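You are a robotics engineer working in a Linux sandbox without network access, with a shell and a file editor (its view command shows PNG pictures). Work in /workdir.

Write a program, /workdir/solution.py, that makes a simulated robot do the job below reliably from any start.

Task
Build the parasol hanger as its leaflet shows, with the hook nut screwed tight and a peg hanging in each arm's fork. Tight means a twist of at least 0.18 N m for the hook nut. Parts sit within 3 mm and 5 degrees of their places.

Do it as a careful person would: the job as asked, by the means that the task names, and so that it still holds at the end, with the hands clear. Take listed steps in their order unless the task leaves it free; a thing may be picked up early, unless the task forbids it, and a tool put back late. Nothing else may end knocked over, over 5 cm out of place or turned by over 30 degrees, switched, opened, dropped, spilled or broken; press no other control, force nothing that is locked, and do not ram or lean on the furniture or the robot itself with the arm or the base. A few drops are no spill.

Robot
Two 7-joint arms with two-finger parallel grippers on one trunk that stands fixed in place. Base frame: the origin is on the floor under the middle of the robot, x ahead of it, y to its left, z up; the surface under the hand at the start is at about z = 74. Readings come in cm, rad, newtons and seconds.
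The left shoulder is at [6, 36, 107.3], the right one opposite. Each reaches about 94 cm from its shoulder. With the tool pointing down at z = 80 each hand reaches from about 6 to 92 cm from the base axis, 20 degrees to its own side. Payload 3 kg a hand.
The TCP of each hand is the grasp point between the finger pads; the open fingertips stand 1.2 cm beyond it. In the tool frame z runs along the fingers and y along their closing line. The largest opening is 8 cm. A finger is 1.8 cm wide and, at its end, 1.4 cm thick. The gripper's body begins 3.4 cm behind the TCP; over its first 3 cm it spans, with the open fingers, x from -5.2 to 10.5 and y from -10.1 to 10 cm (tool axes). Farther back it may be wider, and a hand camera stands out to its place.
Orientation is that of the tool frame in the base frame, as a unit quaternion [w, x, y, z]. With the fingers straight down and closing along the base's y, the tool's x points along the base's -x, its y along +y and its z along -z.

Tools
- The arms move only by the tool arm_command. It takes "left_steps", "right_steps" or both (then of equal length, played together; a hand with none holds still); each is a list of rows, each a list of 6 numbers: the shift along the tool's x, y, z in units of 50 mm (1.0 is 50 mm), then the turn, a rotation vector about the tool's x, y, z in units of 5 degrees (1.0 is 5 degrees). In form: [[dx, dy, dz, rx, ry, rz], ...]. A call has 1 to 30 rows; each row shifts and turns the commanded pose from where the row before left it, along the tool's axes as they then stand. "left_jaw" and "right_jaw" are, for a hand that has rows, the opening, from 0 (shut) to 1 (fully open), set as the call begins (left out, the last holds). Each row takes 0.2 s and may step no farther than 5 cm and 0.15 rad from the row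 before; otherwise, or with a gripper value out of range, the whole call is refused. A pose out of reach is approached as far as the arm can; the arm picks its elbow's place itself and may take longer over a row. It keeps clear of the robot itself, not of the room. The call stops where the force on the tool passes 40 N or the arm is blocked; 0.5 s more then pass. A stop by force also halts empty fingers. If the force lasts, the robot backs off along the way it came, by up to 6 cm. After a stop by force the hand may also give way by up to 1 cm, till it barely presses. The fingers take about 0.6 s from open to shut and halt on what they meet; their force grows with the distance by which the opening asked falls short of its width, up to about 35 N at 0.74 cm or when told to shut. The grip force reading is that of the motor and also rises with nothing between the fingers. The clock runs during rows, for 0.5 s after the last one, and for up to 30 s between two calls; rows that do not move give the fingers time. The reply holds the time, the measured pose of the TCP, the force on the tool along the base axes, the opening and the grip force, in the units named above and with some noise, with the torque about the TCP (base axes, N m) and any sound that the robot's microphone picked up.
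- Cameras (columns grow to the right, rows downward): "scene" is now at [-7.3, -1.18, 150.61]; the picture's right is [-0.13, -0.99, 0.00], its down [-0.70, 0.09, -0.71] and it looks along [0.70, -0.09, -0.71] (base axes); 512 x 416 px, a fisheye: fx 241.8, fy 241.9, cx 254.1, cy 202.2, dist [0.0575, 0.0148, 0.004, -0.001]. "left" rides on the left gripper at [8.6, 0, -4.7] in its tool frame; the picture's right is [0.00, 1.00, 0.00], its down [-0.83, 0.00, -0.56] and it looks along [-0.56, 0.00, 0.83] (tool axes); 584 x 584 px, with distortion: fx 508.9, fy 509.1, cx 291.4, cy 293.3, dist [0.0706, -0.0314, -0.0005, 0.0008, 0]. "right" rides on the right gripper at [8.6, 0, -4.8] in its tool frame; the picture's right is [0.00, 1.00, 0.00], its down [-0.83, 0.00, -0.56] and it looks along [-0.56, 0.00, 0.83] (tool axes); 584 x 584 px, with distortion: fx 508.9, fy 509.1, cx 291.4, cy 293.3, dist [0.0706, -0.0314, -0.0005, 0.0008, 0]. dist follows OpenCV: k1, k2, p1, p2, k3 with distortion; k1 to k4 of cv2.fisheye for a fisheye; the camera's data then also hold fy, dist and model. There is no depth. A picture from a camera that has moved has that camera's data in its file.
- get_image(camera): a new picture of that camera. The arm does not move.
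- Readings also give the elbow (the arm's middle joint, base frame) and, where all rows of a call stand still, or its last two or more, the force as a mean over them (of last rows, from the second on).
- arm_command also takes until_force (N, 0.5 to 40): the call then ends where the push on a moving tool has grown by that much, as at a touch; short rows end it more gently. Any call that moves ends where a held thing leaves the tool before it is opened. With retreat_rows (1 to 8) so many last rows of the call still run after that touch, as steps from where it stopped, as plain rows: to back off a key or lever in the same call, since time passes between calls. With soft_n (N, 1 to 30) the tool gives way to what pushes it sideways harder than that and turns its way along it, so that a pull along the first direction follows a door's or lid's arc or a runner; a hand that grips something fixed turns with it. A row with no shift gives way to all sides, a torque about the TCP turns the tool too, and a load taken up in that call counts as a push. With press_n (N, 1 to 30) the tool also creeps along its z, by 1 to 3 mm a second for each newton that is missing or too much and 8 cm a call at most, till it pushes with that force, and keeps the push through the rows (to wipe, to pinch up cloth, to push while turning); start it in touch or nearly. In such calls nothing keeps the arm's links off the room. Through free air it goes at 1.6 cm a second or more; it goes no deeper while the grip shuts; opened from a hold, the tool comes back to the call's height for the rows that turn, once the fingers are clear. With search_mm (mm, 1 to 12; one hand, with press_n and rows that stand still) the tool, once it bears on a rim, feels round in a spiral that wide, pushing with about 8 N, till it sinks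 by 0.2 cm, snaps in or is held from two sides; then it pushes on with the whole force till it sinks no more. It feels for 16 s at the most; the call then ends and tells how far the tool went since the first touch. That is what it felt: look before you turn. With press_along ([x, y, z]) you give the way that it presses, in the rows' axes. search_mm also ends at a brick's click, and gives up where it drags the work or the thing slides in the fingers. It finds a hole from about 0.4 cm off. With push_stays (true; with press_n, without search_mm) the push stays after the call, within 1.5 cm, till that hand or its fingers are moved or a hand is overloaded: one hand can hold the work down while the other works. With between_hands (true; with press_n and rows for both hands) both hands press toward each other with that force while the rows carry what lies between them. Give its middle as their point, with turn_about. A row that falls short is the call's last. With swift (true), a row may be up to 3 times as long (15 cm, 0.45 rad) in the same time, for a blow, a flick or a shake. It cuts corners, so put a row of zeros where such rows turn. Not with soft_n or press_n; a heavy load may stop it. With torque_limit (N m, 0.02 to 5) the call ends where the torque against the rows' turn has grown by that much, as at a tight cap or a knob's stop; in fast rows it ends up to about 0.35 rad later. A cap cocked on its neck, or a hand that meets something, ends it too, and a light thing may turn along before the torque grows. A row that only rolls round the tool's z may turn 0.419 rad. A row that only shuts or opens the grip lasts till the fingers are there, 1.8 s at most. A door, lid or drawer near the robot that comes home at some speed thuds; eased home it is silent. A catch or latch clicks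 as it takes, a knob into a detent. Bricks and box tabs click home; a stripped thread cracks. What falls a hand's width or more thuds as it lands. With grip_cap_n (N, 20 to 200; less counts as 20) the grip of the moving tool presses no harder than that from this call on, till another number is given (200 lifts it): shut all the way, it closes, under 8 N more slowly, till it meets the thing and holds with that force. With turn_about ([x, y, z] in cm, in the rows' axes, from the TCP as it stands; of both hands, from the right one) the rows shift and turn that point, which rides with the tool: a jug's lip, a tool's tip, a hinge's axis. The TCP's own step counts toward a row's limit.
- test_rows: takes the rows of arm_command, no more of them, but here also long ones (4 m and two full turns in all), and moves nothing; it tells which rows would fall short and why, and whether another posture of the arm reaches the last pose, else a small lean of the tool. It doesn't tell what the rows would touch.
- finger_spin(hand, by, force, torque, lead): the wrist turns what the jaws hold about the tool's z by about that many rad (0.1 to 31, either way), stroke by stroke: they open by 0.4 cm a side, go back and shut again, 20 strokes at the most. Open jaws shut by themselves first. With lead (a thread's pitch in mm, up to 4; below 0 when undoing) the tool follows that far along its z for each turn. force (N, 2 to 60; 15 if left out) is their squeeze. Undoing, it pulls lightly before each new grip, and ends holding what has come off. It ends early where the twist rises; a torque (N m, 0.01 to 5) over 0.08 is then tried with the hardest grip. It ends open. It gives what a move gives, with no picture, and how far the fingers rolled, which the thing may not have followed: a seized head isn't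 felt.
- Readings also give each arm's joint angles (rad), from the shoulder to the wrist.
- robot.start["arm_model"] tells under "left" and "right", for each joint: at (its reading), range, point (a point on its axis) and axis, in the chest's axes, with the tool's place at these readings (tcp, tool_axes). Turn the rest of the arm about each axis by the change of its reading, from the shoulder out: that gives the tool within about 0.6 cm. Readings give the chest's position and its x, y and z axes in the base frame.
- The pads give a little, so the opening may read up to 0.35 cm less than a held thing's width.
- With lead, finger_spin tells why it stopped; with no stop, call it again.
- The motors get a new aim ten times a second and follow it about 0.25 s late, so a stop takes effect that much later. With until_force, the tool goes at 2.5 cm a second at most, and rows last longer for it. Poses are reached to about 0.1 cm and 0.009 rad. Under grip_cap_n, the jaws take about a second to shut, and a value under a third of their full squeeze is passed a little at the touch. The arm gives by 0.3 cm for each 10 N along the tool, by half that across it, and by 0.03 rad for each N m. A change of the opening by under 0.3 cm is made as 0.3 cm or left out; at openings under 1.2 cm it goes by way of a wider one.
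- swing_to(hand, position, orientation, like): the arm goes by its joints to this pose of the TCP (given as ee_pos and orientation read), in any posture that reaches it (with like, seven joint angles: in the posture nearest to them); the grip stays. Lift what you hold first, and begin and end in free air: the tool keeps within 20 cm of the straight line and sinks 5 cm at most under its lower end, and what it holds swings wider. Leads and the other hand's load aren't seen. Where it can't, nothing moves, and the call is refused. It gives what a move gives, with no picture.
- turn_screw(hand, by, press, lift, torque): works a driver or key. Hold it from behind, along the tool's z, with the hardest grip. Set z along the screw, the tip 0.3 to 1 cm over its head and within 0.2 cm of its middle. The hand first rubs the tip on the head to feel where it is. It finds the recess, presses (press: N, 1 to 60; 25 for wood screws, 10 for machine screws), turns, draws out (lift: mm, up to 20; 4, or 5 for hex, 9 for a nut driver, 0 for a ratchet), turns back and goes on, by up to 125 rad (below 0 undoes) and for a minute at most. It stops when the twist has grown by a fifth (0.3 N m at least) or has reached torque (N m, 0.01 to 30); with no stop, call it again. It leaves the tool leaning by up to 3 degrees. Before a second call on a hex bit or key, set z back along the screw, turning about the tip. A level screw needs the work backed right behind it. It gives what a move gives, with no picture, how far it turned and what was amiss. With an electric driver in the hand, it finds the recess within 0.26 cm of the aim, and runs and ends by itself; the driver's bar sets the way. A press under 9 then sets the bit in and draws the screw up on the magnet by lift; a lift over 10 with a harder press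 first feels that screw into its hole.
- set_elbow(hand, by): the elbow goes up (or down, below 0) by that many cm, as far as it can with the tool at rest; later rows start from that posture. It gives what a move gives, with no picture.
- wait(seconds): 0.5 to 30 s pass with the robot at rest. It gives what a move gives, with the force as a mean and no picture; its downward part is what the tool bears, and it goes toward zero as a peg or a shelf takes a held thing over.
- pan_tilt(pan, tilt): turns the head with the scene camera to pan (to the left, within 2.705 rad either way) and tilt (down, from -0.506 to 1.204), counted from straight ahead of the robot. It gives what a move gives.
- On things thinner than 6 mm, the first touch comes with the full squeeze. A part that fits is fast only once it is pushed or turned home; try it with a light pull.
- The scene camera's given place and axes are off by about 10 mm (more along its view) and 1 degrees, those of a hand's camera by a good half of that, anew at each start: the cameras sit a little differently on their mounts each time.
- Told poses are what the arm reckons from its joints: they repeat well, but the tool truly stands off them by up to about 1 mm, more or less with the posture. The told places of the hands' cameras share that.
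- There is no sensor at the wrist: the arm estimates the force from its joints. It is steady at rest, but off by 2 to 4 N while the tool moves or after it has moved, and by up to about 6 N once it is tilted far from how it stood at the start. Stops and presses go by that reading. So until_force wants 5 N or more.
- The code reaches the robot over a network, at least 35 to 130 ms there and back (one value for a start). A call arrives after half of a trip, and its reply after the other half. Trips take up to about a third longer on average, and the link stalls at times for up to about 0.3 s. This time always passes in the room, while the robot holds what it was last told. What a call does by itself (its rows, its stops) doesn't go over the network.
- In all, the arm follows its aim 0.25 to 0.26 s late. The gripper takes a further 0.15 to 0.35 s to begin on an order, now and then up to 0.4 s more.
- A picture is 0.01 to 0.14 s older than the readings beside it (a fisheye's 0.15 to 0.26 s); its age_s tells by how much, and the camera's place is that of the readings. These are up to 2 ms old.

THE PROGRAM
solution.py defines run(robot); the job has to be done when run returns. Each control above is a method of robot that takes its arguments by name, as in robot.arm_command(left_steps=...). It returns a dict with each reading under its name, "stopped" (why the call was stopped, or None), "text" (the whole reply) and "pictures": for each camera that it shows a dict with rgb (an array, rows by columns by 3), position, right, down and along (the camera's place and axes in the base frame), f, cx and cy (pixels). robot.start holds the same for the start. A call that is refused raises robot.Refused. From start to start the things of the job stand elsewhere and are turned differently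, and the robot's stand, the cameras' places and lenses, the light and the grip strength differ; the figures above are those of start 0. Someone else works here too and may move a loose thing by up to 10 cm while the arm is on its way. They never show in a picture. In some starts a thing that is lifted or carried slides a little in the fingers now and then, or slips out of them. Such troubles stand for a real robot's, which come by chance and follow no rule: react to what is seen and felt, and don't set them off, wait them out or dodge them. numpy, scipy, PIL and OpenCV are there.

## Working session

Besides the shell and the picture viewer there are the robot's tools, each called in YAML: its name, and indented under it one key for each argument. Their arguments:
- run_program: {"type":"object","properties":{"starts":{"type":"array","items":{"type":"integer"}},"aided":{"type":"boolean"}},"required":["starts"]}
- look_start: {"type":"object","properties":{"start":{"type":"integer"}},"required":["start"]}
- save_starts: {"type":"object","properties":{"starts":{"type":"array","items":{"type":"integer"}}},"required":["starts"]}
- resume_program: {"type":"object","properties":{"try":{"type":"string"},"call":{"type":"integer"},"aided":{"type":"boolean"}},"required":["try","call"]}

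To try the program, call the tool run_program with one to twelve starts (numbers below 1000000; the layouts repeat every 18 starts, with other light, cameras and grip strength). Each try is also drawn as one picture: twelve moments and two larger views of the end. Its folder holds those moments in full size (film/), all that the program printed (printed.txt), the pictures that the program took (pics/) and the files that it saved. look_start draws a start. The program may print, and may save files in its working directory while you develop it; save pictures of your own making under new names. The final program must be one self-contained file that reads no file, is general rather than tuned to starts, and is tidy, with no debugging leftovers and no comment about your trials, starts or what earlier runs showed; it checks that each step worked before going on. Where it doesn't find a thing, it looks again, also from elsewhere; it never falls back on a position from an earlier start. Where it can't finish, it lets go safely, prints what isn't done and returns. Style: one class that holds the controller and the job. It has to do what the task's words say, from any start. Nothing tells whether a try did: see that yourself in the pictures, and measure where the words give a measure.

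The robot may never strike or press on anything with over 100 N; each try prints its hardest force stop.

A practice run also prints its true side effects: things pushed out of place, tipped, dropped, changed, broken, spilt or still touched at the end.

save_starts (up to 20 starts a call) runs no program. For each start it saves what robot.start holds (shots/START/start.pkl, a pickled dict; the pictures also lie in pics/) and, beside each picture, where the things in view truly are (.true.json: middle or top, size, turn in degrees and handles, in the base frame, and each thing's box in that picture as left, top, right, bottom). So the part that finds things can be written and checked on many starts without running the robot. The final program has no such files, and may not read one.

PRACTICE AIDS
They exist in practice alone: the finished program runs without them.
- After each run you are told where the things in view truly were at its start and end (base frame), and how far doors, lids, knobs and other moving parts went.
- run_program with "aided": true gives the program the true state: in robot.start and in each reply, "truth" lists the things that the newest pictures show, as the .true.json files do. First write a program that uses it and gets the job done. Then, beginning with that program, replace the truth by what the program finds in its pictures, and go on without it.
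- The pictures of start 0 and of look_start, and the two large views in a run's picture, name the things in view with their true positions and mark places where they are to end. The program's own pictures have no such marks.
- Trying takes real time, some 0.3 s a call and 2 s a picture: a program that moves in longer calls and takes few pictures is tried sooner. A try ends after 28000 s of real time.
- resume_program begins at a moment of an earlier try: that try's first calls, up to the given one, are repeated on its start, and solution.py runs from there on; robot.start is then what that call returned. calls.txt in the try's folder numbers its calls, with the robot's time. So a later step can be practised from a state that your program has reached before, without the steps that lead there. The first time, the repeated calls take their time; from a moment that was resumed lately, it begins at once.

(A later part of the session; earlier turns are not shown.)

run_program:
  starts: [224,225,226,227,228,229,230,231]

```text
start 224: the program ran to its end; ended at 2068 s after 1116 calls; force stops 0; side effects: none; picture: runs/038_start224/film.png
truly, at the start (base frame, cm): parasol post middle [56.6, 41.1, 83.1], turned 116.0 degrees; parasol hub middle [77.2, 16.4, 75.2], turned -69.0 degrees; locking disc middle [45.9, 5.1, 74.4], turned -56.0 degrees; parasol arm middle [61.6, 14.0, 75.1], turned 4.0 degrees; hanging peg middle [70.9, -20.2, 78.6], turned -64.0 degrees; parasol arm middle [44.4, 22.8, 75.1], turned 55.0 degrees; hanging peg middle [72.8, -24.0, 78.6], turned -64.0 degrees; parasol arm middle [62.1, 27.0, 75.9], turned 98.0 degrees; hanging peg middle [74.6, -27.8, 78.6], turned -64.0 degrees; parasol arm middle [81.3, 41.8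, 75.1], turned -3.0 degrees; hanging peg middle [76.4, -31.5, 78.6], turned -64.0 degrees; parasol arm middle [51.2, -12.6, 75.1], turned -8.0 degrees; hanging peg middle [74.9, -18.3, 78.6], turned -64.0 degrees; parasol arm middle [44.9, -4.4, 75.1], turned -161.0 degrees; hanging peg middle [76.7, -22.1, 78.6], turned -64.0 degrees; parasol arm middle [58.9, -37.3, 75.1], turned 36.0 degrees
truly, at the end (base frame, cm): parasol post middle [66.0, 1.0, 84.3], turned 90.0 degrees; parasol hub middle [66.0, 1.0, 90.2], turned -90.0 degrees; locking disc middle [66.0, 0.9, 91.8], turned -56.0 degrees; parasol arm middle [60.0, 7.1, 90.5], turned 135.0 degrees; hanging peg middle [56.1, 11.0, 88.9], turned 135.0 degrees; parasol arm middle [57.4, 1.1, 90.5], turned 179.0 degrees; hanging peg middle [55.8, -8.9, 88.8], turned -136.0 degrees; parasol arm middle [72.2, 6.9, 90.5], turned 44.0 degrees; hanging peg middle [76.3, 10.9, 88.9], turned -136.0 degrees; parasol arm middle [71.9, -5.2, 90.5], turned -47.0 degrees; hanging peg middle [75.7, -9.3, 88.9], turned 134.0 degrees; parasol arm middle [66.1, 9.5, 90.5], turned 90.0 degrees; hanging peg middle [51.9, 1.2, 88.9], turned -1.0 degrees; parasol arm middle [59.9, -5.0, 90.5], turned -136.0 degrees; hanging peg middle [66.1, 15.1, 88.9], turned -91.0 degrees; parasol arm middle [74.6, 0.6, 90.5], turned -3.0 degrees
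Mishap: the arm slipped out of the right hand
Mishap: the arm slipped out of the left hand
Mishap: the arm slipped out of the right hand
Mishap: the arm is not where it was

start 225: the program ran to its end; ended at 1662 s after 928 calls; force stops 0; side effects: none; picture: runs/038_start225/film.png
truly, at the start (base frame, cm): parasol post middle [80.7, 28.2, 83.1], turned -111.0 degrees; parasol hub middle [70.9, 23.6, 75.2], turned 33.0 degrees; locking disc middle [88.0, 37.7, 74.4], turned -145.0 degrees; parasol arm middle [60.6, 35.5, 75.9], turned 176.0 degrees; hanging peg middle [72.4, -9.5, 78.6], turned -80.0 degrees; parasol arm middle [61.4, 42.2, 75.1], turned -176.0 degrees; hanging peg middle [73.1, -13.6, 78.6], turned -80.0 degrees; parasol arm middle [80.4, 5.4, 75.1], turned -94.0 degrees; hanging peg middle [73.8, -17.8, 78.6], turned -80.0 degrees; parasol arm middle [36.2, 34.0, 75.1], turned 118.0 degrees; hanging peg middle [74.5, -21.9, 78.6], turned -80.0 degrees; parasol arm middle [52.8, -23.5, 75.9], turned -85.0 degrees; hanging peg middle [76.7, -8.7, 78.6], turned -80.0 degrees; parasol arm middle [44.4, 15.5, 75.1], turned 162.0 degrees; hanging peg middle [77.4, -12.9, 78.6], turned -80.0 degrees; parasol arm middle [76.6, 9.8, 75.1], turned -92.0 degrees
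truly, at the end (base frame, cm): parasol post middle [66.0, 6.0, 84.3], turned 0.0 degrees; parasol hub middle [66.1, 6.0, 90.2], turned -1.0 degrees; locking disc middle [66.1, 6.0, 91.8], turned -68.0 degrees; parasol arm middle [59.9, 0.1, 90.5], turned -136.0 degrees; hanging peg middle [80.2, 5.7, 88.8], turned -2.0 degrees; parasol arm middle [65.8, -2.6, 90.5], turned -92.0 degrees; hanging peg middle [55.8, -4.0, 88.9], turned -137.0 degrees; parasol arm middle [66.3, 14.6, 90.5], turned 88.0 degrees; hanging peg middle [51.9, 6.3, 88.9], turned 178.0 degrees; parasol arm middle [60.1, 12.1, 90.5], turned 134.0 degrees; hanging peg middle [56.1, 16.1, 88.9], turned -46.0 degrees; parasol arm middle [72.3, 11.9, 90.5], turned 43.0 degrees; hanging peg middle [76.5, 15.8, 88.9], turned -137.0 degrees; parasol arm middle [74.6, 5.8, 90.5], turned -1.0 degrees; hanging peg middle [65.7, -8.3, 88.9], turned -92.0 degrees; parasol arm middle [57.5, 6.2, 90.5], turned 179.0 degrees
Mishap: the hub is not where it was

start 226: the program ran to its end; ended at 1888 s after 1040 calls; force stops 0; side effects: none; picture: runs/038_start226/film.png
truly, at the start (base frame, cm): parasol post middle [73.0, 24.6, 83.1], turned -42.0 degrees; parasol hub middle [37.3, 18.5, 75.2], turned -90.0 degrees; locking disc middle [76.2, 6.1, 74.4], turned 83.0 degrees; parasol arm middle [37.6, 34.6, 75.1], turned 10.0 degrees; hanging peg middle [68.2, -17.9, 78.6], turned -71.0 degrees; parasol arm middle [45.5, 27.8, 75.4], turned -178.0 degrees; hanging peg middle [69.6, -21.9, 78.6], turned -71.0 degrees; parasol arm middle [82.2, 31.5, 75.1], turned 15.0 degrees; hanging peg middle [70.9, -25.8, 78.6], turned -71.0 degrees; parasol arm middle [37.2, 3.8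, 75.1], turned -100.0 degrees; hanging peg middle [72.3, -29.8, 78.6], turned -71.0 degrees; parasol arm middle [42.9, 6.4, 75.1], turned -96.0 degrees; hanging peg middle [72.4, -16.5, 78.6], turned -71.0 degrees; parasol arm middle [47.2, -24.3, 75.9], turned 111.0 degrees; hanging peg middle [73.7, -20.4, 78.6], turned -71.0 degrees; parasol arm middle [47.4, -15.9, 75.9], turned -67.0 degrees
truly, at the end (base frame, cm): parasol post middle [61.0, 6.0, 84.3], turned -179.0 degrees; parasol hub middle [61.0, 6.0, 90.2], turned -2.0 degrees; locking disc middle [61.1, 6.0, 91.8], turned -3.0 degrees; parasol arm middle [55.2, 12.3, 90.5], turned 133.0 degrees; hanging peg middle [51.2, 16.4, 88.9], turned -47.0 degrees; parasol arm middle [52.5, 6.3, 90.5], turned 178.0 degrees; hanging peg middle [75.4, 5.8, 88.9], turned 179.0 degrees; parasol arm middle [54.7, 0.2, 90.5], turned -137.0 degrees; hanging peg middle [70.8, -4.2, 88.9], turned -46.0 degrees; parasol arm middle [69.6, 5.8, 90.5], turned -1.0 degrees; hanging peg middle [46.9, 6.6, 88.9], turned -2.0 degrees; parasol arm middle [66.9, -0.2, 90.5], turned -46.0 degrees; hanging peg middle [71.4, 15.9, 88.9], turned 43.0 degrees; parasol arm middle [61.3, 14.6, 90.5], turned 88.0 degrees; hanging peg middle [60.7, -8.1, 88.9], turned 88.0 degrees; parasol arm middle [67.3, 11.9, 90.5], turned 43.0 degrees
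Mishap: the disc was missed by the fingers
Mishap: the nut was missed by the fingers
Mishap: the nut was missed by the fingers

start 227: the program ran to its end; ended at 1461 s after 792 calls; force stops 0; side effects: none; picture: runs/038_start227/film.png
truly, at the start (base frame, cm): parasol post middle [75.6, 17.5, 83.1], turned 82.0 degrees; parasol hub middle [41.4, 25.8, 75.2], turned -109.0 degrees; locking disc middle [74.4, -6.1, 74.4], turned -6.0 degrees; parasol arm middle [67.3, 25.0, 75.4], turned 18.0 degrees; hanging peg middle [72.1, -20.8, 78.6], turned -95.0 degrees; parasol arm middle [75.4, 5.9, 75.1], turned -65.0 degrees; hanging peg middle [71.8, -25.0, 78.6], turned -95.0 degrees; parasol arm middle [58.4, 40.6, 75.4], turned 67.0 degrees; hanging peg middle [71.4, -29.1, 78.6], turned -95.0 degrees; parasol arm middle [40.0, 6.2, 75.1], turned -55.0 degrees; hanging peg middle [71.0, -33.3, 78.6], turned -95.0 degrees; parasol arm middle [48.0, -20.0, 75.9], turned 76.0 degrees; hanging peg middle [76.5, -21.1, 78.6], turned -95.0 degrees; parasol arm middle [57.3, -32.1, 75.9], turned -37.0 degrees; hanging peg middle [76.1, -25.3, 78.6], turned -95.0 degrees; parasol arm middle [60.8, -10.6, 75.1], turned -10.0 degrees
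truly, at the end (base frame, cm): parasol post middle [61.0, 1.0, 84.3], turned 89.0 degrees; parasol hub middle [61.0, 1.0, 90.2], turned 89.0 degrees; locking disc middle [60.9, 0.9, 91.8], turned -175.0 degrees; parasol arm middle [54.8, -5.0, 90.5], turned -136.0 degrees; hanging peg middle [61.5, 15.1, 88.9], turned 89.0 degrees; parasol arm middle [66.9, -5.3, 90.5], turned -47.0 degrees; hanging peg middle [51.0, 11.0, 88.8], turned 135.0 degrees; parasol arm middle [60.8, -7.6, 90.5], turned -91.0 degrees; hanging peg middle [46.8, 1.1, 88.9], turned 179.0 degrees; parasol arm middle [61.2, 9.5, 90.5], turned 88.0 degrees; hanging peg middle [71.4, 10.7, 88.9], turned 44.0 degrees; parasol arm middle [52.4, 1.1, 90.5], turned 179.0 degrees; hanging peg middle [70.8, -9.4, 88.9], turned -47.0 degrees; parasol arm middle [54.9, 7.1, 90.5], turned 135.0 degrees; hanging peg middle [50.8, -9.1, 88.9], turned -136.0 degrees; parasol arm middle [67.2, 6.8, 90.5], turned 43.0 degrees

start 228: the program ran to its end; ended at 2048 s after 1098 calls; force stops 0; side effects: none; picture: runs/038_start228/film.png
truly, at the start (base frame, cm): parasol post middle [79.4, 35.1, 83.1], turned -17.0 degrees; parasol hub middle [75.1, -10.5, 75.2], turned -89.0 degrees; locking disc middle [62.8, 29.0, 74.4], turned 150.0 degrees; parasol arm middle [46.0, 12.1, 75.9], turned 105.0 degrees; hanging peg middle [67.3, -24.8, 78.6], turned -102.0 degrees; parasol arm middle [37.1, -1.0, 75.1], turned -27.0 degrees; hanging peg middle [66.4, -28.9, 78.6], turned -102.0 degrees; parasol arm middle [55.3, 25.8, 75.9], turned 52.0 degrees; hanging peg middle [65.5, -33.0, 78.6], turned -102.0 degrees; parasol arm middle [58.3, 11.6, 75.4], turned -6.0 degrees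; hanging peg middle [64.6, -37.1, 78.6], turned -102.0 degrees; parasol arm middle [35.2, -38.9, 75.1], turned -9.0 degrees; hanging peg middle [71.6, -25.7, 78.6], turned -102.0 degrees; parasol arm middle [78.3, -31.4, 75.1], turned 82.0 degrees; hanging peg middle [70.7, -29.8, 78.6], turned -102.0 degrees; parasol arm middle [53.4, -37.6, 75.9], turned -85.0 degrees
truly, at the end (base frame, cm): parasol post middle [61.0, -9.0, 84.3], turned 179.0 degrees; parasol hub middle [61.0, -9.0, 90.2], turned 0.0 degrees; locking disc middle [61.0, -9.1, 91.8], turned -146.0 degrees; parasol arm middle [55.0, -2.9, 90.5], turned 134.0 degrees; hanging peg middle [50.9, 1.3, 88.9], turned -45.0 degrees; parasol arm middle [67.1, -3.0, 90.5], turned 45.0 degrees; hanging peg middle [61.1, 5.2, 88.9], turned -91.0 degrees; parasol arm middle [60.9, -17.6, 90.5], turned -91.0 degrees; hanging peg middle [70.9, -19.1, 88.9], turned -45.0 degrees; parasol arm middle [52.4, -8.9, 90.5], turned 179.0 degrees; hanging peg middle [46.8, -8.8, 88.9], turned 180.0 degrees; parasol arm middle [54.9, -15.0, 90.5], turned -136.0 degrees; hanging peg middle [60.8, -23.4, 88.9], turned -91.0 degrees; parasol arm middle [69.6, -9.0, 90.5], turned 0.0 degrees; hanging peg middle [75.1, -9.0, 88.9], turned 179.0 degrees; parasol arm middle [61.1, -0.4, 90.5], turned 90.0 degrees
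Mishap: the arm is not where it was
Mishap: the arm needs another grip than was planned
Mishap: the arm needs another grip than was planned
Mishap: the arm needs another grip than was planned
Mishap: the peg slipped out of the right hand
Mishap: the peg slipped out of the right hand

start 229: the program ran to its end; ended at 2055 s after 1068 calls; force stops 0; side effects: none; picture: runs/038_start229/film.png
truly, at the start (base frame, cm): parasol post middle [81.2, 3.1, 83.1], turned -178.0 degrees; parasol hub middle [65.3, 28.8, 75.2], turned 5.0 degrees; locking disc middle [91.5, 24.0, 74.4], turned -138.0 degrees; parasol arm middle [52.2, 3.6, 75.1], turned -176.0 degrees; hanging peg middle [77.6, -28.6, 78.6], turned -80.0 degrees; parasol arm middle [78.7, 13.3, 75.1], turned 10.0 degrees; hanging peg middle [78.3, -32.8, 78.6], turned -80.0 degrees; parasol arm middle [65.3, 15.1, 75.9], turned 90.0 degrees; hanging peg middle [79.0, -36.9, 78.6], turned -80.0 degrees; parasol arm middle [53.2, -8.7, 75.1], turned 9.0 degrees; hanging peg middle [79.7, -41.0, 78.6], turned -80.0 degrees; parasol arm middle [59.4, -35.7, 75.9], turned 89.0 degrees; hanging peg middle [81.9, -27.9, 78.6], turned -80.0 degrees; parasol arm middle [40.4, -24.5, 75.1], turned 105.0 degrees; hanging peg middle [82.6, -32.0, 78.6], turned -80.0 degrees; parasol arm middle [67.7, -33.8, 75.9], turned -132.0 degrees
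truly, at the end (base frame, cm): parasol post middle [71.0, -9.0, 84.3], turned -180.0 degrees; parasol hub middle [71.0, -9.0, 90.2], turned 91.0 degrees; locking disc middle [70.9, -9.0, 91.8], turned -151.0 degrees; parasol arm middle [64.8, -3.1, 90.5], turned 136.0 degrees; hanging peg middle [81.0, -19.1, 88.9], turned 136.0 degrees; parasol arm middle [79.6, -8.7, 90.5], turned 2.0 degrees; hanging peg middle [70.9, -23.2, 88.9], turned 90.0 degrees; parasol arm middle [77.1, -15.1, 90.5], turned -45.0 degrees; hanging peg middle [61.1, -19.1, 88.9], turned 46.0 degrees; parasol arm middle [71.0, -17.6, 90.5], turned -91.0 degrees; hanging peg middle [60.7, 0.7, 88.9], turned -43.0 degrees; parasol arm middle [70.8, -0.5, 90.5], turned 91.0 degrees; hanging peg middle [85.1, -8.5, 88.9], turned -177.0 degrees; parasol arm middle [65.0, -15.2, 90.5], turned -134.0 degrees; hanging peg middle [80.5, 1.5, 88.9], turned -130.0 degrees; parasol arm middle [62.4, -9.1, 90.5], turned -179.0 degrees
Mishap: the arm was missed by the fingers
Mishap: the nut cannot be passed to the other hand
Mishap: the left arm was stopped as it drew back
Mishap: the disc slipped out of the right hand

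start 230: the program ran to its end; ended at 1479 s after 841 calls; force stops 0; side effects: none; picture: runs/038_start230/film.png
truly, at the start (base frame, cm): parasol post middle [70.4, 7.7, 83.1], turned 153.0 degrees; parasol hub middle [46.0, 1.3, 75.2], turned -1.0 degrees; locking disc middle [73.9, -4.6, 74.4], turned -9.0 degrees; parasol arm middle [39.6, 28.4, 75.1], turned 29.0 degrees; hanging peg middle [69.5, -20.3, 78.6], turned -108.0 degrees; parasol arm middle [33.3, 7.1, 75.1], turned -144.0 degrees; hanging peg middle [68.1, -24.2, 78.6], turned -108.0 degrees; parasol arm middle [49.4, 29.0, 75.8], turned -86.0 degrees; hanging peg middle [66.8, -28.2, 78.6], turned -108.0 degrees; parasol arm middle [58.9, 8.0, 75.1], turned -177.0 degrees; hanging peg middle [65.5, -32.2, 78.6], turned -108.0 degrees; parasol arm middle [35.1, -8.6, 75.1], turned 170.0 degrees; hanging peg middle [73.6, -21.6, 78.6], turned -108.0 degrees; parasol arm middle [38.4, -23.6, 75.1], turned 119.0 degrees; hanging peg middle [72.3, -25.6, 78.6], turned -108.0 degrees; parasol arm middle [55.1, -25.7, 75.9], turned -95.0 degrees
truly, at the end (base frame, cm): parasol hub middle [61.0, -4.0, 90.2], turned -90.0 degrees; locking disc middle [61.1, -4.0, 91.8], turned -21.0 degrees; parasol arm middle [61.1, 4.6, 90.5], turned 89.0 degrees; hanging peg middle [71.3, -14.1, 88.9], turned 136.0 degrees; parasol arm middle [55.0, 2.1, 90.5], turned 135.0 degrees; hanging peg middle [71.3, 6.2, 88.9], turned -135.0 degrees; parasol arm middle [52.5, -3.9, 90.5], turned 179.0 degrees; hanging peg middle [50.9, -14.1, 88.9], turned -135.0 degrees; parasol arm middle [55.0, -10.1, 90.5], turned -135.0 degrees; hanging peg middle [51.0, 6.2, 88.8], turned 135.0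 degrees; parasol arm middle [67.1, 2.1, 90.5], turned 45.0 degrees; hanging peg middle [61.1, -18.3, 88.9], turned -89.0 degrees; parasol arm middle [67.1, -10.1, 90.5], turned -45.0 degrees; hanging peg middle [75.3, -3.9, 88.9], turned 180.0 degrees; parasol arm middle [61.1, -12.6, 90.5], turned -90.0 degrees; hanging peg middle [61.2, 10.4, 88.9], turned 90.0 degrees

start 231: the program ran to its end; ended at 1591 s after 869 calls; force stops 0; side effects: none; picture: runs/038_start231/film.png
truly, at the start (base frame, cm): parasol post middle [65.9, 26.5, 83.1], turned -136.0 degrees; parasol hub middle [84.2, 30.5, 75.2], turned -42.0 degrees; locking disc middle [44.2, 4.3, 74.4], turned -83.0 degrees; parasol arm middle [47.5, 31.4, 75.9], turned 86.0 degrees; hanging peg middle [71.8, -8.1, 78.6], turned -85.0 degrees; parasol arm middle [57.2, 18.1, 75.1], turned -5.0 degrees; hanging peg middle [72.2, -12.3, 78.6], turned -85.0 degrees; parasol arm middle [38.9, 22.9, 75.1], turned 58.0 degrees; hanging peg middle [72.6, -16.5, 78.6], turned -85.0 degrees; parasol arm middle [58.2, 30.7, 75.9], turned 86.0 degrees; hanging peg middle [72.9, -20.7, 78.6], turned -85.0 degrees; parasol arm middle [46.3, -32.4, 75.1], turned -161.0 degrees; hanging peg middle [76.2, -7.7, 78.6], turned -85.0 degrees; parasol arm middle [43.9, 11.9, 75.1], turned 179.0 degrees; hanging peg middle [76.6, -11.9, 78.6], turned -85.0 degrees; parasol arm middle [34.4, -7.7, 75.1], turned -119.0 degrees
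truly, at the end (base frame, cm): parasol post middle [61.0, 6.0, 84.3], turned 90.0 degrees; parasol hub middle [61.0, 6.0, 90.2], turned -179.0 degrees; locking disc middle [61.0, 6.0, 91.8], turned -115.0 degrees; parasol arm middle [54.8, 11.9, 90.5], turned 136.0 degrees; hanging peg middle [46.7, 5.8, 88.9], turned 1.0 degrees; parasol arm middle [67.2, 0.0, 90.5], turned -44.0 degrees; hanging peg middle [75.3, 5.9, 88.9], turned -180.0 degrees; parasol arm middle [60.8, 14.6, 90.5], turned 92.0 degrees; hanging peg middle [50.8, 15.7, 88.9], turned 136.0 degrees; parasol arm middle [61.1, -2.6, 90.5], turned -90.0 degrees; hanging peg middle [51.2, -4.2, 88.9], turned -134.0 degrees; parasol arm middle [69.6, 6.0, 90.5], turned -1.0 degrees; hanging peg middle [71.1, -3.9, 88.9], turned 136.0 degrees; parasol arm middle [66.9, 12.3, 90.5], turned 47.0 degrees; hanging peg middle [61.0, -8.1, 88.9], turned -90.0 degrees; parasol arm middle [55.1, -0.2, 90.5], turned -134.0 degrees
```

```bash
cd /workdir; for s in 224 225 226 227 228 229 230 231; do echo == $s; cat runs/038_start$s/printed.txt; done; ls runs/038_start224 runs/038_start224/film
```

```text
== 224
Mishap: the arm slipped out of the right hand
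Mishap: the arm slipped out of the left hand
Mishap: the arm slipped out of the right hand
Mishap: the arm is not where it was
== 225
Mishap: the hub is not where it was
== 226
Mishap: the disc was missed by the fingers
Mishap: the nut was missed by the fingers
Mishap: the nut was missed by the fingers
== 227
== 228
Mishap: the arm is not where it was
Mishap: the arm needs another grip than was planned
Mishap: the arm needs another grip than was planned
Mishap: the arm needs another grip than was planned
Mishap: the peg slipped out of the right hand
Mishap: the peg slipped out of the right hand
== 229
Mishap: the arm was missed by the fingers
Mishap: the nut cannot be passed to the other hand
Mishap: the left arm was stopped as it drew back
Mishap: the disc slipped out of the right hand
== 230
== 231
runs/038_start224:
calls.txt
film
film.png
pics
printed.txt
solution.py

runs/038_start224/film:
00_0s.png
01_47s.png
02_123s.png
03_172s.png
04_290s.png
05_475s.png
06_726s.png
07_953s.png
08_1174s.png
09_1375s.png
10_1700s.png
11_2068s.png
```

View /workdir/runs/038_start229/film.png

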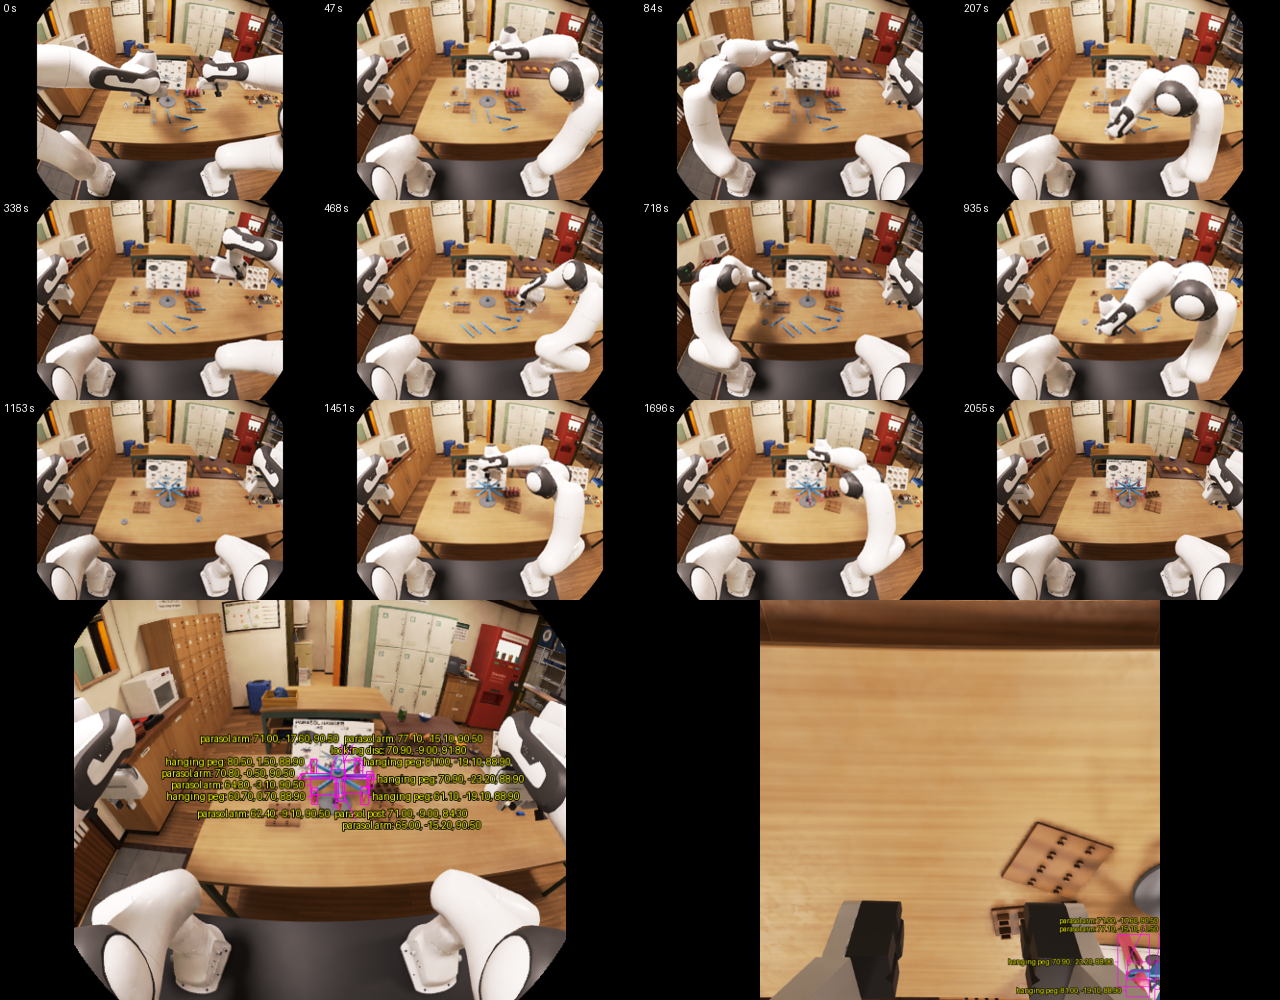

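```bash
cd /workdir; wc -l src/*.py; grep -n "    def " src/60_builder.py | head -120
```

```text
    84 src/00_head.py
    91 src/10_solids.py
    59 src/20_parts.py
   222 src/30_vision.py
   127 src/35_search.py
   129 src/38_kinds.py
    71 src/40_limbs.py
   163 src/45_room.py
  1047 src/60_builder.py
  1993 total
44:    def __init__(self, robot):
71:    def read(self, reply):
94:    def lose(self, thing, how):
98:    def bump(self, hand, when):
102:    def follow(self, hand, poses, **options):
113:    def move(self, hand, goal, step=4.0, **options):
119:    def set_jaws(self, hand, opening):
122:    def swing(self, hand, joints):
144:    def scene(self, without=(), extra=(), holder=HOLDER_HEIGHT):
151:    def surroundings(self, hand, thing, holder=HOLDER_HEIGHT):
156:    def exits(self, hand, scene, load, pose, joints, slants=()):
158:        def room(tool):
171:    def route(self, hand, goal, margin, slants=()):
184:    def travel(self, hand, goal):
193:    def take_route(self, hand, goal, route):
207:    def other(self, hand):
210:    def park(self, hand):
216:    def look(self, hand):
227:    def look_down(self, hand, x, y, angles, height=SURVEY_HEIGHT):
237:    def remount(self, hand, mount, views):
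243:    def survey(self):
253:    def calibrate(self):
275:        def mounts(state):
279:        def misfit(state):
292:    def of_kind(self, name, seated=None):
295:    def grounded(self, kind, pose, way=-Z):
300:    def missing(self, kind):
303:    def new_thing(self, kind, pose, seat=None):
307:    def seen(self, thing, views, play=180):
314:    def find_foot(self, foot, views):
321:    def check_hanger(self, views):
328:    def take_stock(self, views):
358:    def find_strays(self, kind, views):
369:    def models(self, without):
372:    def put(self, thing, pose):
379:    def measure(self, thing, view, spread, twins=()):
391:    def measure_lying(self, thing, view):
398:    def measure_offered(self, giver, view):
403:    def measure_parent(self, parent, view, spread):
409:    def track(self, parent, view):
417:    def measure_load(self, hand, view):
424:        def fits(guesses):
428:        def swung(angles):
449:    def loose(self):
452:    def seats(self, kind):
461:    def spots(self, thing, attitude, height=0.0):
482:    def stations(self, seat, grip):
487:    def setbacks(self, tool):
492:    def picks(self, thing, grips, extra=(), without=(), holder=HOLDER_HEIGHT):
511:    def carrying_picks(self, thing):
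527:    def slides(self, thing):
541:    def touches(self, thing, scene):
559:    def dragging_plan(self, thing):
574:    def trapped(self, thing):
589:    def placing(self, thing, hand, grip, seats):
602:    def direct_plan(self, picks, seats):
616:    def passing_plan(self, picks, seats):
632:    def meeting(self, giver, taker, scene):
653:    def grasp(self, hand, thing, grip, offset):
682:    def release(self, hand, offset):
687:    def fetch(self, plan, seats):
694:    def hand_over(self, hand, seats):
713:    def line_up(self, hand, seats):
736:    def misplacement(self, thing, seat):
742:    def caught(self, hand, seat):
750:    def feel(self, hand):
755:    def insert(self, hand, seats):
777:    def push_home(self, hand):
786:    def tighten(self, hand):
793:        def turned():
796:        def arc(last):
824:    def finish(self, hand):
840:    def confirm(self, thing, view):
847:    def set_down(self, hand, spots):
857:    def put_aside(self, hand):
871:    def let_go(self, hand):
877:    def drag(self, thing):
894:    def restage(self, picks):
907:    def make_room(self, things):
915:    def clear_way(self):
929:    def rescue(self, thing):
935:    def add(self, name):
951:    def advance(self, name):
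960:    def settle(self, thing):
970:    def wanting(self):
974:    def proud(self):
978:    def check_turn(self, peg, views):
987:    def inspect(self):
997:    def work(self):
1021:    def attempt(self, action, *arguments):
1029:    def build(self):
```

```bash
cd /workdir; cat src/38_kinds.py; cat dev/replay.py; cat /tmp/b.py
```

```text
# ---------------------------------------------------------------- what is known of each kind of thing

LEANS = (0, 12, 24, 36)    # degrees about the closing line; above 0 the camera rises
SKEWS = list(product((0, -15, 15, -30, 30), (0, -8, 8, -15, 15, -22, 22), (0,)))
ASIDES = list(product((0, -15, 15), (0, -8, 8), (-1, 1)))


def level(step, period=360):
    return [turn(Z, angle)[:3, 0] for angle in range(0, period, step)]


def grips(tips, approach, closings, width, leans=LEANS, cost=0.0):
    """Ways to hold a part, as tool poses in its frame; tips is where the fingertips end.

    entry is the pose in which the fingers shut, and pose the one in which they then hold the part.
    """
    result = []
    for closing, lean in product(closings, leans):
        sin, cos = np.sin(np.radians(abs(lean))), np.cos(np.radians(lean))
        dip = max(0.9 * sin + 1.2 * cos, 1.35 * sin + 0.7 * cos)
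        pose = (frame(tips, np.column_stack([np.cross(closing, approach), closing, approach]))
                @ shift(z=-dip) @ turn(Y, lean))
        result.append(Record(pose=pose, entry=pose, width=width, opening=min(width + 1.8, 8),
                             cost=cost + (lean / 20) ** 2))
    return result


def handle(point, closings, width, depth, gap=0.8, short=0.0, cost=0.5):
    """A place to lift a part by: the fingertips go that deep past the point, with that gap on either side.

    In a narrow place the part itself may stop them that much short.
    """
    return Record(point=point, closings=np.vstack([closings, np.negative(closings)]), width=width, depth=depth,
                  gap=gap, short=short, cost=cost)


def carrying_grips(thing, skews=SKEWS[:1]):
    """Ways to lift a thing by its handles from above, however it lies.

    A skew is a yaw and a roll (degrees) of the closing line off the handle's own, and a side to
    which the wide open hand stands off. The fingers then turn or slide the thing as they shut,
    which lets the wide hand into tight places.
    """
    up, skin, result = thing.pose[2, :3], thing.kind.model.skin, []
    floor = min(thing.kind.model.corners @ up)
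    for place in thing.kind.handles:
        slopes = np.abs(place.closings @ up)
        for closing, (yaw, roll, side) in product(place.closings[slopes < min(slopes.min() + 0.02, 0.4)], skews):
            line = apply(turn(up, yaw) @ turn(unit(np.cross(up, closing)), roll), closing)
            nearest = place.closings[(place.closings @ line).argmax()]
            mismatch = angle_between(line, nearest)
            least = min(place.width + 2 * place.gap + mismatch / 20, 8)
            opening = 8 if side else least
            depth = min(place.depth, place.point @ up - floor - 0.2 - (least / 2 + 1.4) * abs(line @ up))
            approach = unit(line * (line @ up) - up)
            for grip in grips(place.point + depth * approach, approach, [line], place.width, (0, 12, 24, 36, 48),
                              place.cost + mismatch / 5):
                grip.pose = turn(unit(np.cross(line, nearest)), mismatch, place.point) @ grip.entry
                sweep = [(grip.entry @ shift(y=side * (span - least) / 2), span)
                         for span in np.linspace(least, opening, 1 + 4 * abs(side))]
                grip.entry, grip.opening = sweep[-1]
                if depth > 0.1 and all(hand_room(apply(inv(tool), skin + place.short * approach), span) > 0
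                                       for tool, span in sweep):
                    result.append(grip)
    return result


def make_kinds():
    """For each kind: its model, how it lies, how it is held, and its seats in the parent part.

    A seat's way lists the offsets from it through which the part comes. At the first, the part's
    nose is caught in the parent. At the last, or that far aside where the part would hide its seat,
    the camera measures the part against its parent. play is how far (cm, degrees) a part that is
    home may seem to be off its seat, proof the share of its outline that a picture has to show, and
    twins and spins are the poses and turns in which it looks much the same.
    """
    def kind(name, count, model, rests, lean=2, proof=0.42, fallen=(), **more):
        usual = {"twins": (), "spins": (), "nose": (0, 0, 0), "push": 0.1, "aside": 0, "play": (0.45, 5)}
        return name, Record(name=name, count=count, model=model, colour=model.tint or "pale", proof=proof,
                            rests=[rest(model, *way) for way in rests], fallen=[rest(model, *way) for way in fallen],
                            spread=(1, 1, 0.5, lean, lean, 10), **{**usual, **more})

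    def turned(seat, step):
        return [seat @ turn(Z, angle) for angle in range(0, 360, step)]

    def above(*heights):
        return [shift(z=height) for height in heights]

    upright = np.eye(4)
    post, peg, nut = post_model(), peg_model(), nut_model()
    return dict([
        kind("leaflet", 1, leaflet_model(), []),
        kind("foot", 1, foot_model(), [(upright, 15, 90, [lathe((8, 0.9))])], 0.3),
        kind("arm", 8, arm_model(), [(turn(X, roll), 6) for roll in (0, 90, -90)], 6, 0.36, [(turn(X, 180), 6)],
             grips=grips((4, 0, 0.95), -Z, [Y], 0.6) + grips((6, 0, 0.95), -Z, [Y], 0.6, cost=1),
             handles=[handle((x, 0, 1.45), [Y], 0.6, 0.5) for x in (2.2, 4.5, 7, 9.3)]
             + [handle((0.3, 0, 1.45), [Y], 1.03, 0.5), handle((12, 0, 1.85), [Y], 1.58, 0.9, cost=3)]
             + [handle((x, 0, 1.02), [Z], 1.96, 1) for x in (2, 5.5, 8.6)],
             twins=[turn(X, 180, (0, 0, 1.02))], parent="hub", push=0.05, play=(0.45, 8),
             way=[shift(z=1.1), shift(0.1, 0, 2.35), shift(0.1, 0, 3.4)],
             seats=[[turn(Z, angle) @ shift(1.5, 0, 0.32)] for angle in range(0, 360, 45)]),
        kind("nut", 1, nut, [(turn(X, 99.8) @ turn(Z, 10),), (turn(X, 99.8) @ turn(Z, 170),),
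                             (upright, 30, 360, nut.pieces[:1])], 6, 0.33,
             grips=grips((0, 0, 5.45), -Z, [Y, -Y], 0.66, [0]),
             handles=[handle((0, 0, 0.85), level(3, 180), 3, 1), handle((0, 0, 6.5), [Y], 0.66, 1.1)]
             + [handle((0, 0, 5.14), [turn(Y, angle)[:3, 0]], 3.8, 1) for angle in range(-45, 46, 15)]
             + [handle((0, y, 1), [Z], 2, 0.35, cost=2) for y in (1, -1)]
             + [handle((0, 0, 6.68), [Z], 0.75, 0.3, 0.25, 0.5, 5)],
             twins=[turn(Z, 180)], spins=range(15, 360, 15), parent="disc", play=(0.5, 180),
             way=above(0.5, 1.5, 4), seats=[turned(shift(z=0.88), 30)]),
        kind("peg", 8, peg, [(upright, 30, 180, peg.pieces[:1])], 3, 0.3, [(turn(X, 90),), (turn(Y, 86),)],
             grips=grips((0, 0, 6.5), -Z, level(30), 1.5, (0, 20, 40, 55)),
             handles=[handle((0, 0, 1.3), [X], 1.48, 1), handle((0, 0, 1.3), [Y], 1.2, 1)],
             twins=[turn(Z, angle) for angle in (45, 90, 135)], parent="arm",
             nose=(0, 0, 6), push=-0.1, aside=3, play=(0.3, 6),
             way=[shift(z=0.65), shift(3, 0, 0.65), shift(3, 0, 7.5)], seats=[turned(shift(12.72, 0, -4.35), 180)]),
        kind("disc", 1, disc_model(), [(upright, 1, 1)], proof=0.5,
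             grips=grips((0, 0, 0.25), -Z, level(30), 5.8), handles=[handle((0, 0, 0.44), level(10, 180), 5.8, 0.3)],
             parent="hub", way=above(1.1, 2.35, 5.5), seats=[turned(shift(z=2.4), 45)]),
        kind("hub", 1, hub_model(), [(upright, 15, 90, [lathe((2.8, 2))]), (turn(X, 180), 15, 90, [lathe((2.9, 0))])],
             grips=grips((0, 0, 0.55), -Z, level(45), 5.42), handles=[handle((0, 0, 1.3), level(15, 180), 5.7, 0.7)],
             twins=[turn(Z, 45)] + turned(turn(X, 180, (0, 0, 1.2)), 45)[:2],
             parent="post", way=above(1.3, 4.8, 7.5), seats=[turned(shift(z=13.8), 90)]),
        kind("post", 1, post, [(upright, 30, 90, post.pieces[:1])], 1, fallen=[(turn(X, 86), 6)],
             grips=grips((0, 0, 13.95), -Z, level(90), 1.4), handles=[handle((0, 0, 7), [X, Y], 1.4, 1)],
             twins=[turn(Z, 45)], parent="foot", way=above(2.9, 4.35, 6), seats=[turned(shift(z=1.15), 90)]),
    ])


"""helpers: a builder calibrated on the saved pictures of a plain run"""
import json
exec(open('/workdir/dev/state.py').read())
def pic_files(run): return [f for f in sorted(glob.glob(f'/workdir/runs/{run}/pics/*.png'),key=lambda f:int(os.path.basename(f).split('_')[0])) if not os.path.basename(f).startswith('000_')]
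def pic(f): return {**json.load(open(f[:-4]+'.json')),'rgb':cv2.imread(f)[...,::-1].copy()}
class PicRobot(Fake):
    def get_image(s,camera):
        f=s.files.pop(0); assert camera in f,(camera,f); return dict(pictures={camera:pic(f)})
def calibrated(run):
    r=PicRobot(pickle.load(open(f'/workdir/shots/{run.split("start")[1]}/start.pkl','rb'))); r.files=pic_files(run); r.want=0
    b=HangerBuilder(r); V=b.calibrate(); return b,V
def view_of(b,f,width=8):
    h=b.hands['right' in os.path.basename(f)]; p=pic(f); tool=camera_pose(p)@inv(h.told)
    v=make_view(p,tool@h.mount,[(finger_model(width),inv(h.mount))]); v.raw=p['rgb']; v.hand,v.tool=h,tool; return v
def P(T): return '[%.1f %.1f %.1f|%.0f %.0f %.0f]' % (*T[:3, 3], *Rotation.from_matrix(T[:3, :3]).as_euler('xyz', True))
def stock(b):
    for t in b.things: print('  ',t.kind.name,apply(t.pose,t.kind.model.middle).round(1),P(t.pose),'*' if t.seat else '','lost' if t.lost else '')
def is_survey(f):
    j=json.load(open(f[:-4]+'.json')); return j['position'][2]>124 and j['along'][2]<-0.99
def surveys(run):
    out=[[]]
    for f in pic_files(run):
        if is_survey(f) and not (out[-1] and 'right' in out[-1][-1] and 'left' in f): out[-1].append(f)
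        elif out[-1]: out.append([f] if is_survey(f) else [])
    return [o for o in out if o]
def keep(b,f):
    class Pk(pickle.Pickler):
        def persistent_id(s,o): return o.name if isinstance(o,Record) and hasattr(o,'rests') else None
    with open(f,'wb') as o: Pk(o).dump(({k:v for k,v in vars(b).items() if k not in('kinds','robot')},{k:v for k,v in vars(b.robot).items() if k!='start'}))
def restore(f,cls=HangerBuilder):
    class Up(pickle.Unpickler):
        def persistent_load(s,n): return K[n]
    v,r=Up(open(f,'rb')).load(); b=cls.__new__(cls); vars(b).update(v); b.kinds=K; b.robot=PicRobot.__new__(PicRobot); vars(b.robot).update(r); b.out=['']; return b
exec(open('/workdir/dev/replay.py').read())
run,x,y,yaw=A[0],*map(float,A[1:4]); close_pics=list(map(int,A[4].split(','))); insp=[list(map(int,s.split(','))) for s in A[5:]]
f=f'/tmp/b{run[-3:]}.pkl'
if os.path.exists(f): b=restore(f)
else: b,V=calibrated(run); keep(b,f)
def thing(name,pose): 
    t=Record(kind=K[name],pose=pose,seat=None,lost=False,misses=0,number=0); b.things.append(t); return t
b.things=[]
hubz=b.table+1.15+13.8
F=lambda n:glob.glob(f'/workdir/runs/{run}/pics/{n}_*.png')[0]
arms=[thing('arm',shift(x,y,hubz)@turn(Z,yaw+a)@shift(1.5,0,0.32)) for a in range(0,360,45)]
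pegs=[thing('peg',a.pose@shift(12.72,0,-4.35)) for a in arms]
homes=[p.pose for p in pegs]
def rel(r,home): return 'yaw %.0f tilt %.0f nose %s sup %.2f n%d sd %.1f'%((heading(r.pose[:3,0])-heading(home[:3,0])+90)%180-90,angle_between(r.pose[:3,2],home[:3,2]),(apply(r.pose,(0,0,6))-apply(home,(0,0,6))).round(2),r.support,r.count,np.degrees(r.covariance[5,5]**.5))
ims=[]
for n in close_pics:
    v=view_of(b,F(n),3.3); i=int(np.argmin([norm(apply(h,(0,0,7))-v.tool[:3,3]) for h in homes])); arm,peg=arms[i],pegs[i]; a0=arm.pose
    r=b.measure(arm,v,(0.3,0.3,0.1,1,1,2)); arm.pose=r.pose; peg.pose=arm.pose@shift(12.72,0,-4.35)
    r=b.measure(peg,v,(0.3,0.3,0.3,3,3,8))
    print(n,'arm',i,P(inv(a0)@arm.pose),'| peg',rel(r,peg.pose),'| lean %.0f'%angle_between(v.tool[:3,2],-Z))
    r2=b.measure_lying(peg,v); print('      lying',rel(r2,peg.pose))
    ims.append(overlay(v,[(K['peg'].model,r.pose)],others=[(K['arm'].model,arm.pose)],size=380)); arm.pose=a0; peg.pose=homes[i]
for ns in insp:
    V=[view_of(b,F(n)) for n in ns]
    for i,(p,home) in enumerate(zip(pegs,homes)):
        R=sorted([(b.measure(p,v,(0.4,0.4,0.4,2,2,15),[turn(Z,a) for a in(-60,-30,30,60)]),v) for v in best_views(V,p.pose[:3,3],4)],key=lambda r:-r[0].merit)
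        print(ns[0],i,home[:2,3].round(),[(round((heading(r.pose[:3,0])-heading(home[:3,0])+180)%360-180),round(float(np.degrees(r.covariance[5,5]**.5)),1),round(float(r.support),2),r.count) for r,v in R])
sheet(ims,f'/workdir/v/{run[-3:]}.png',5)
```

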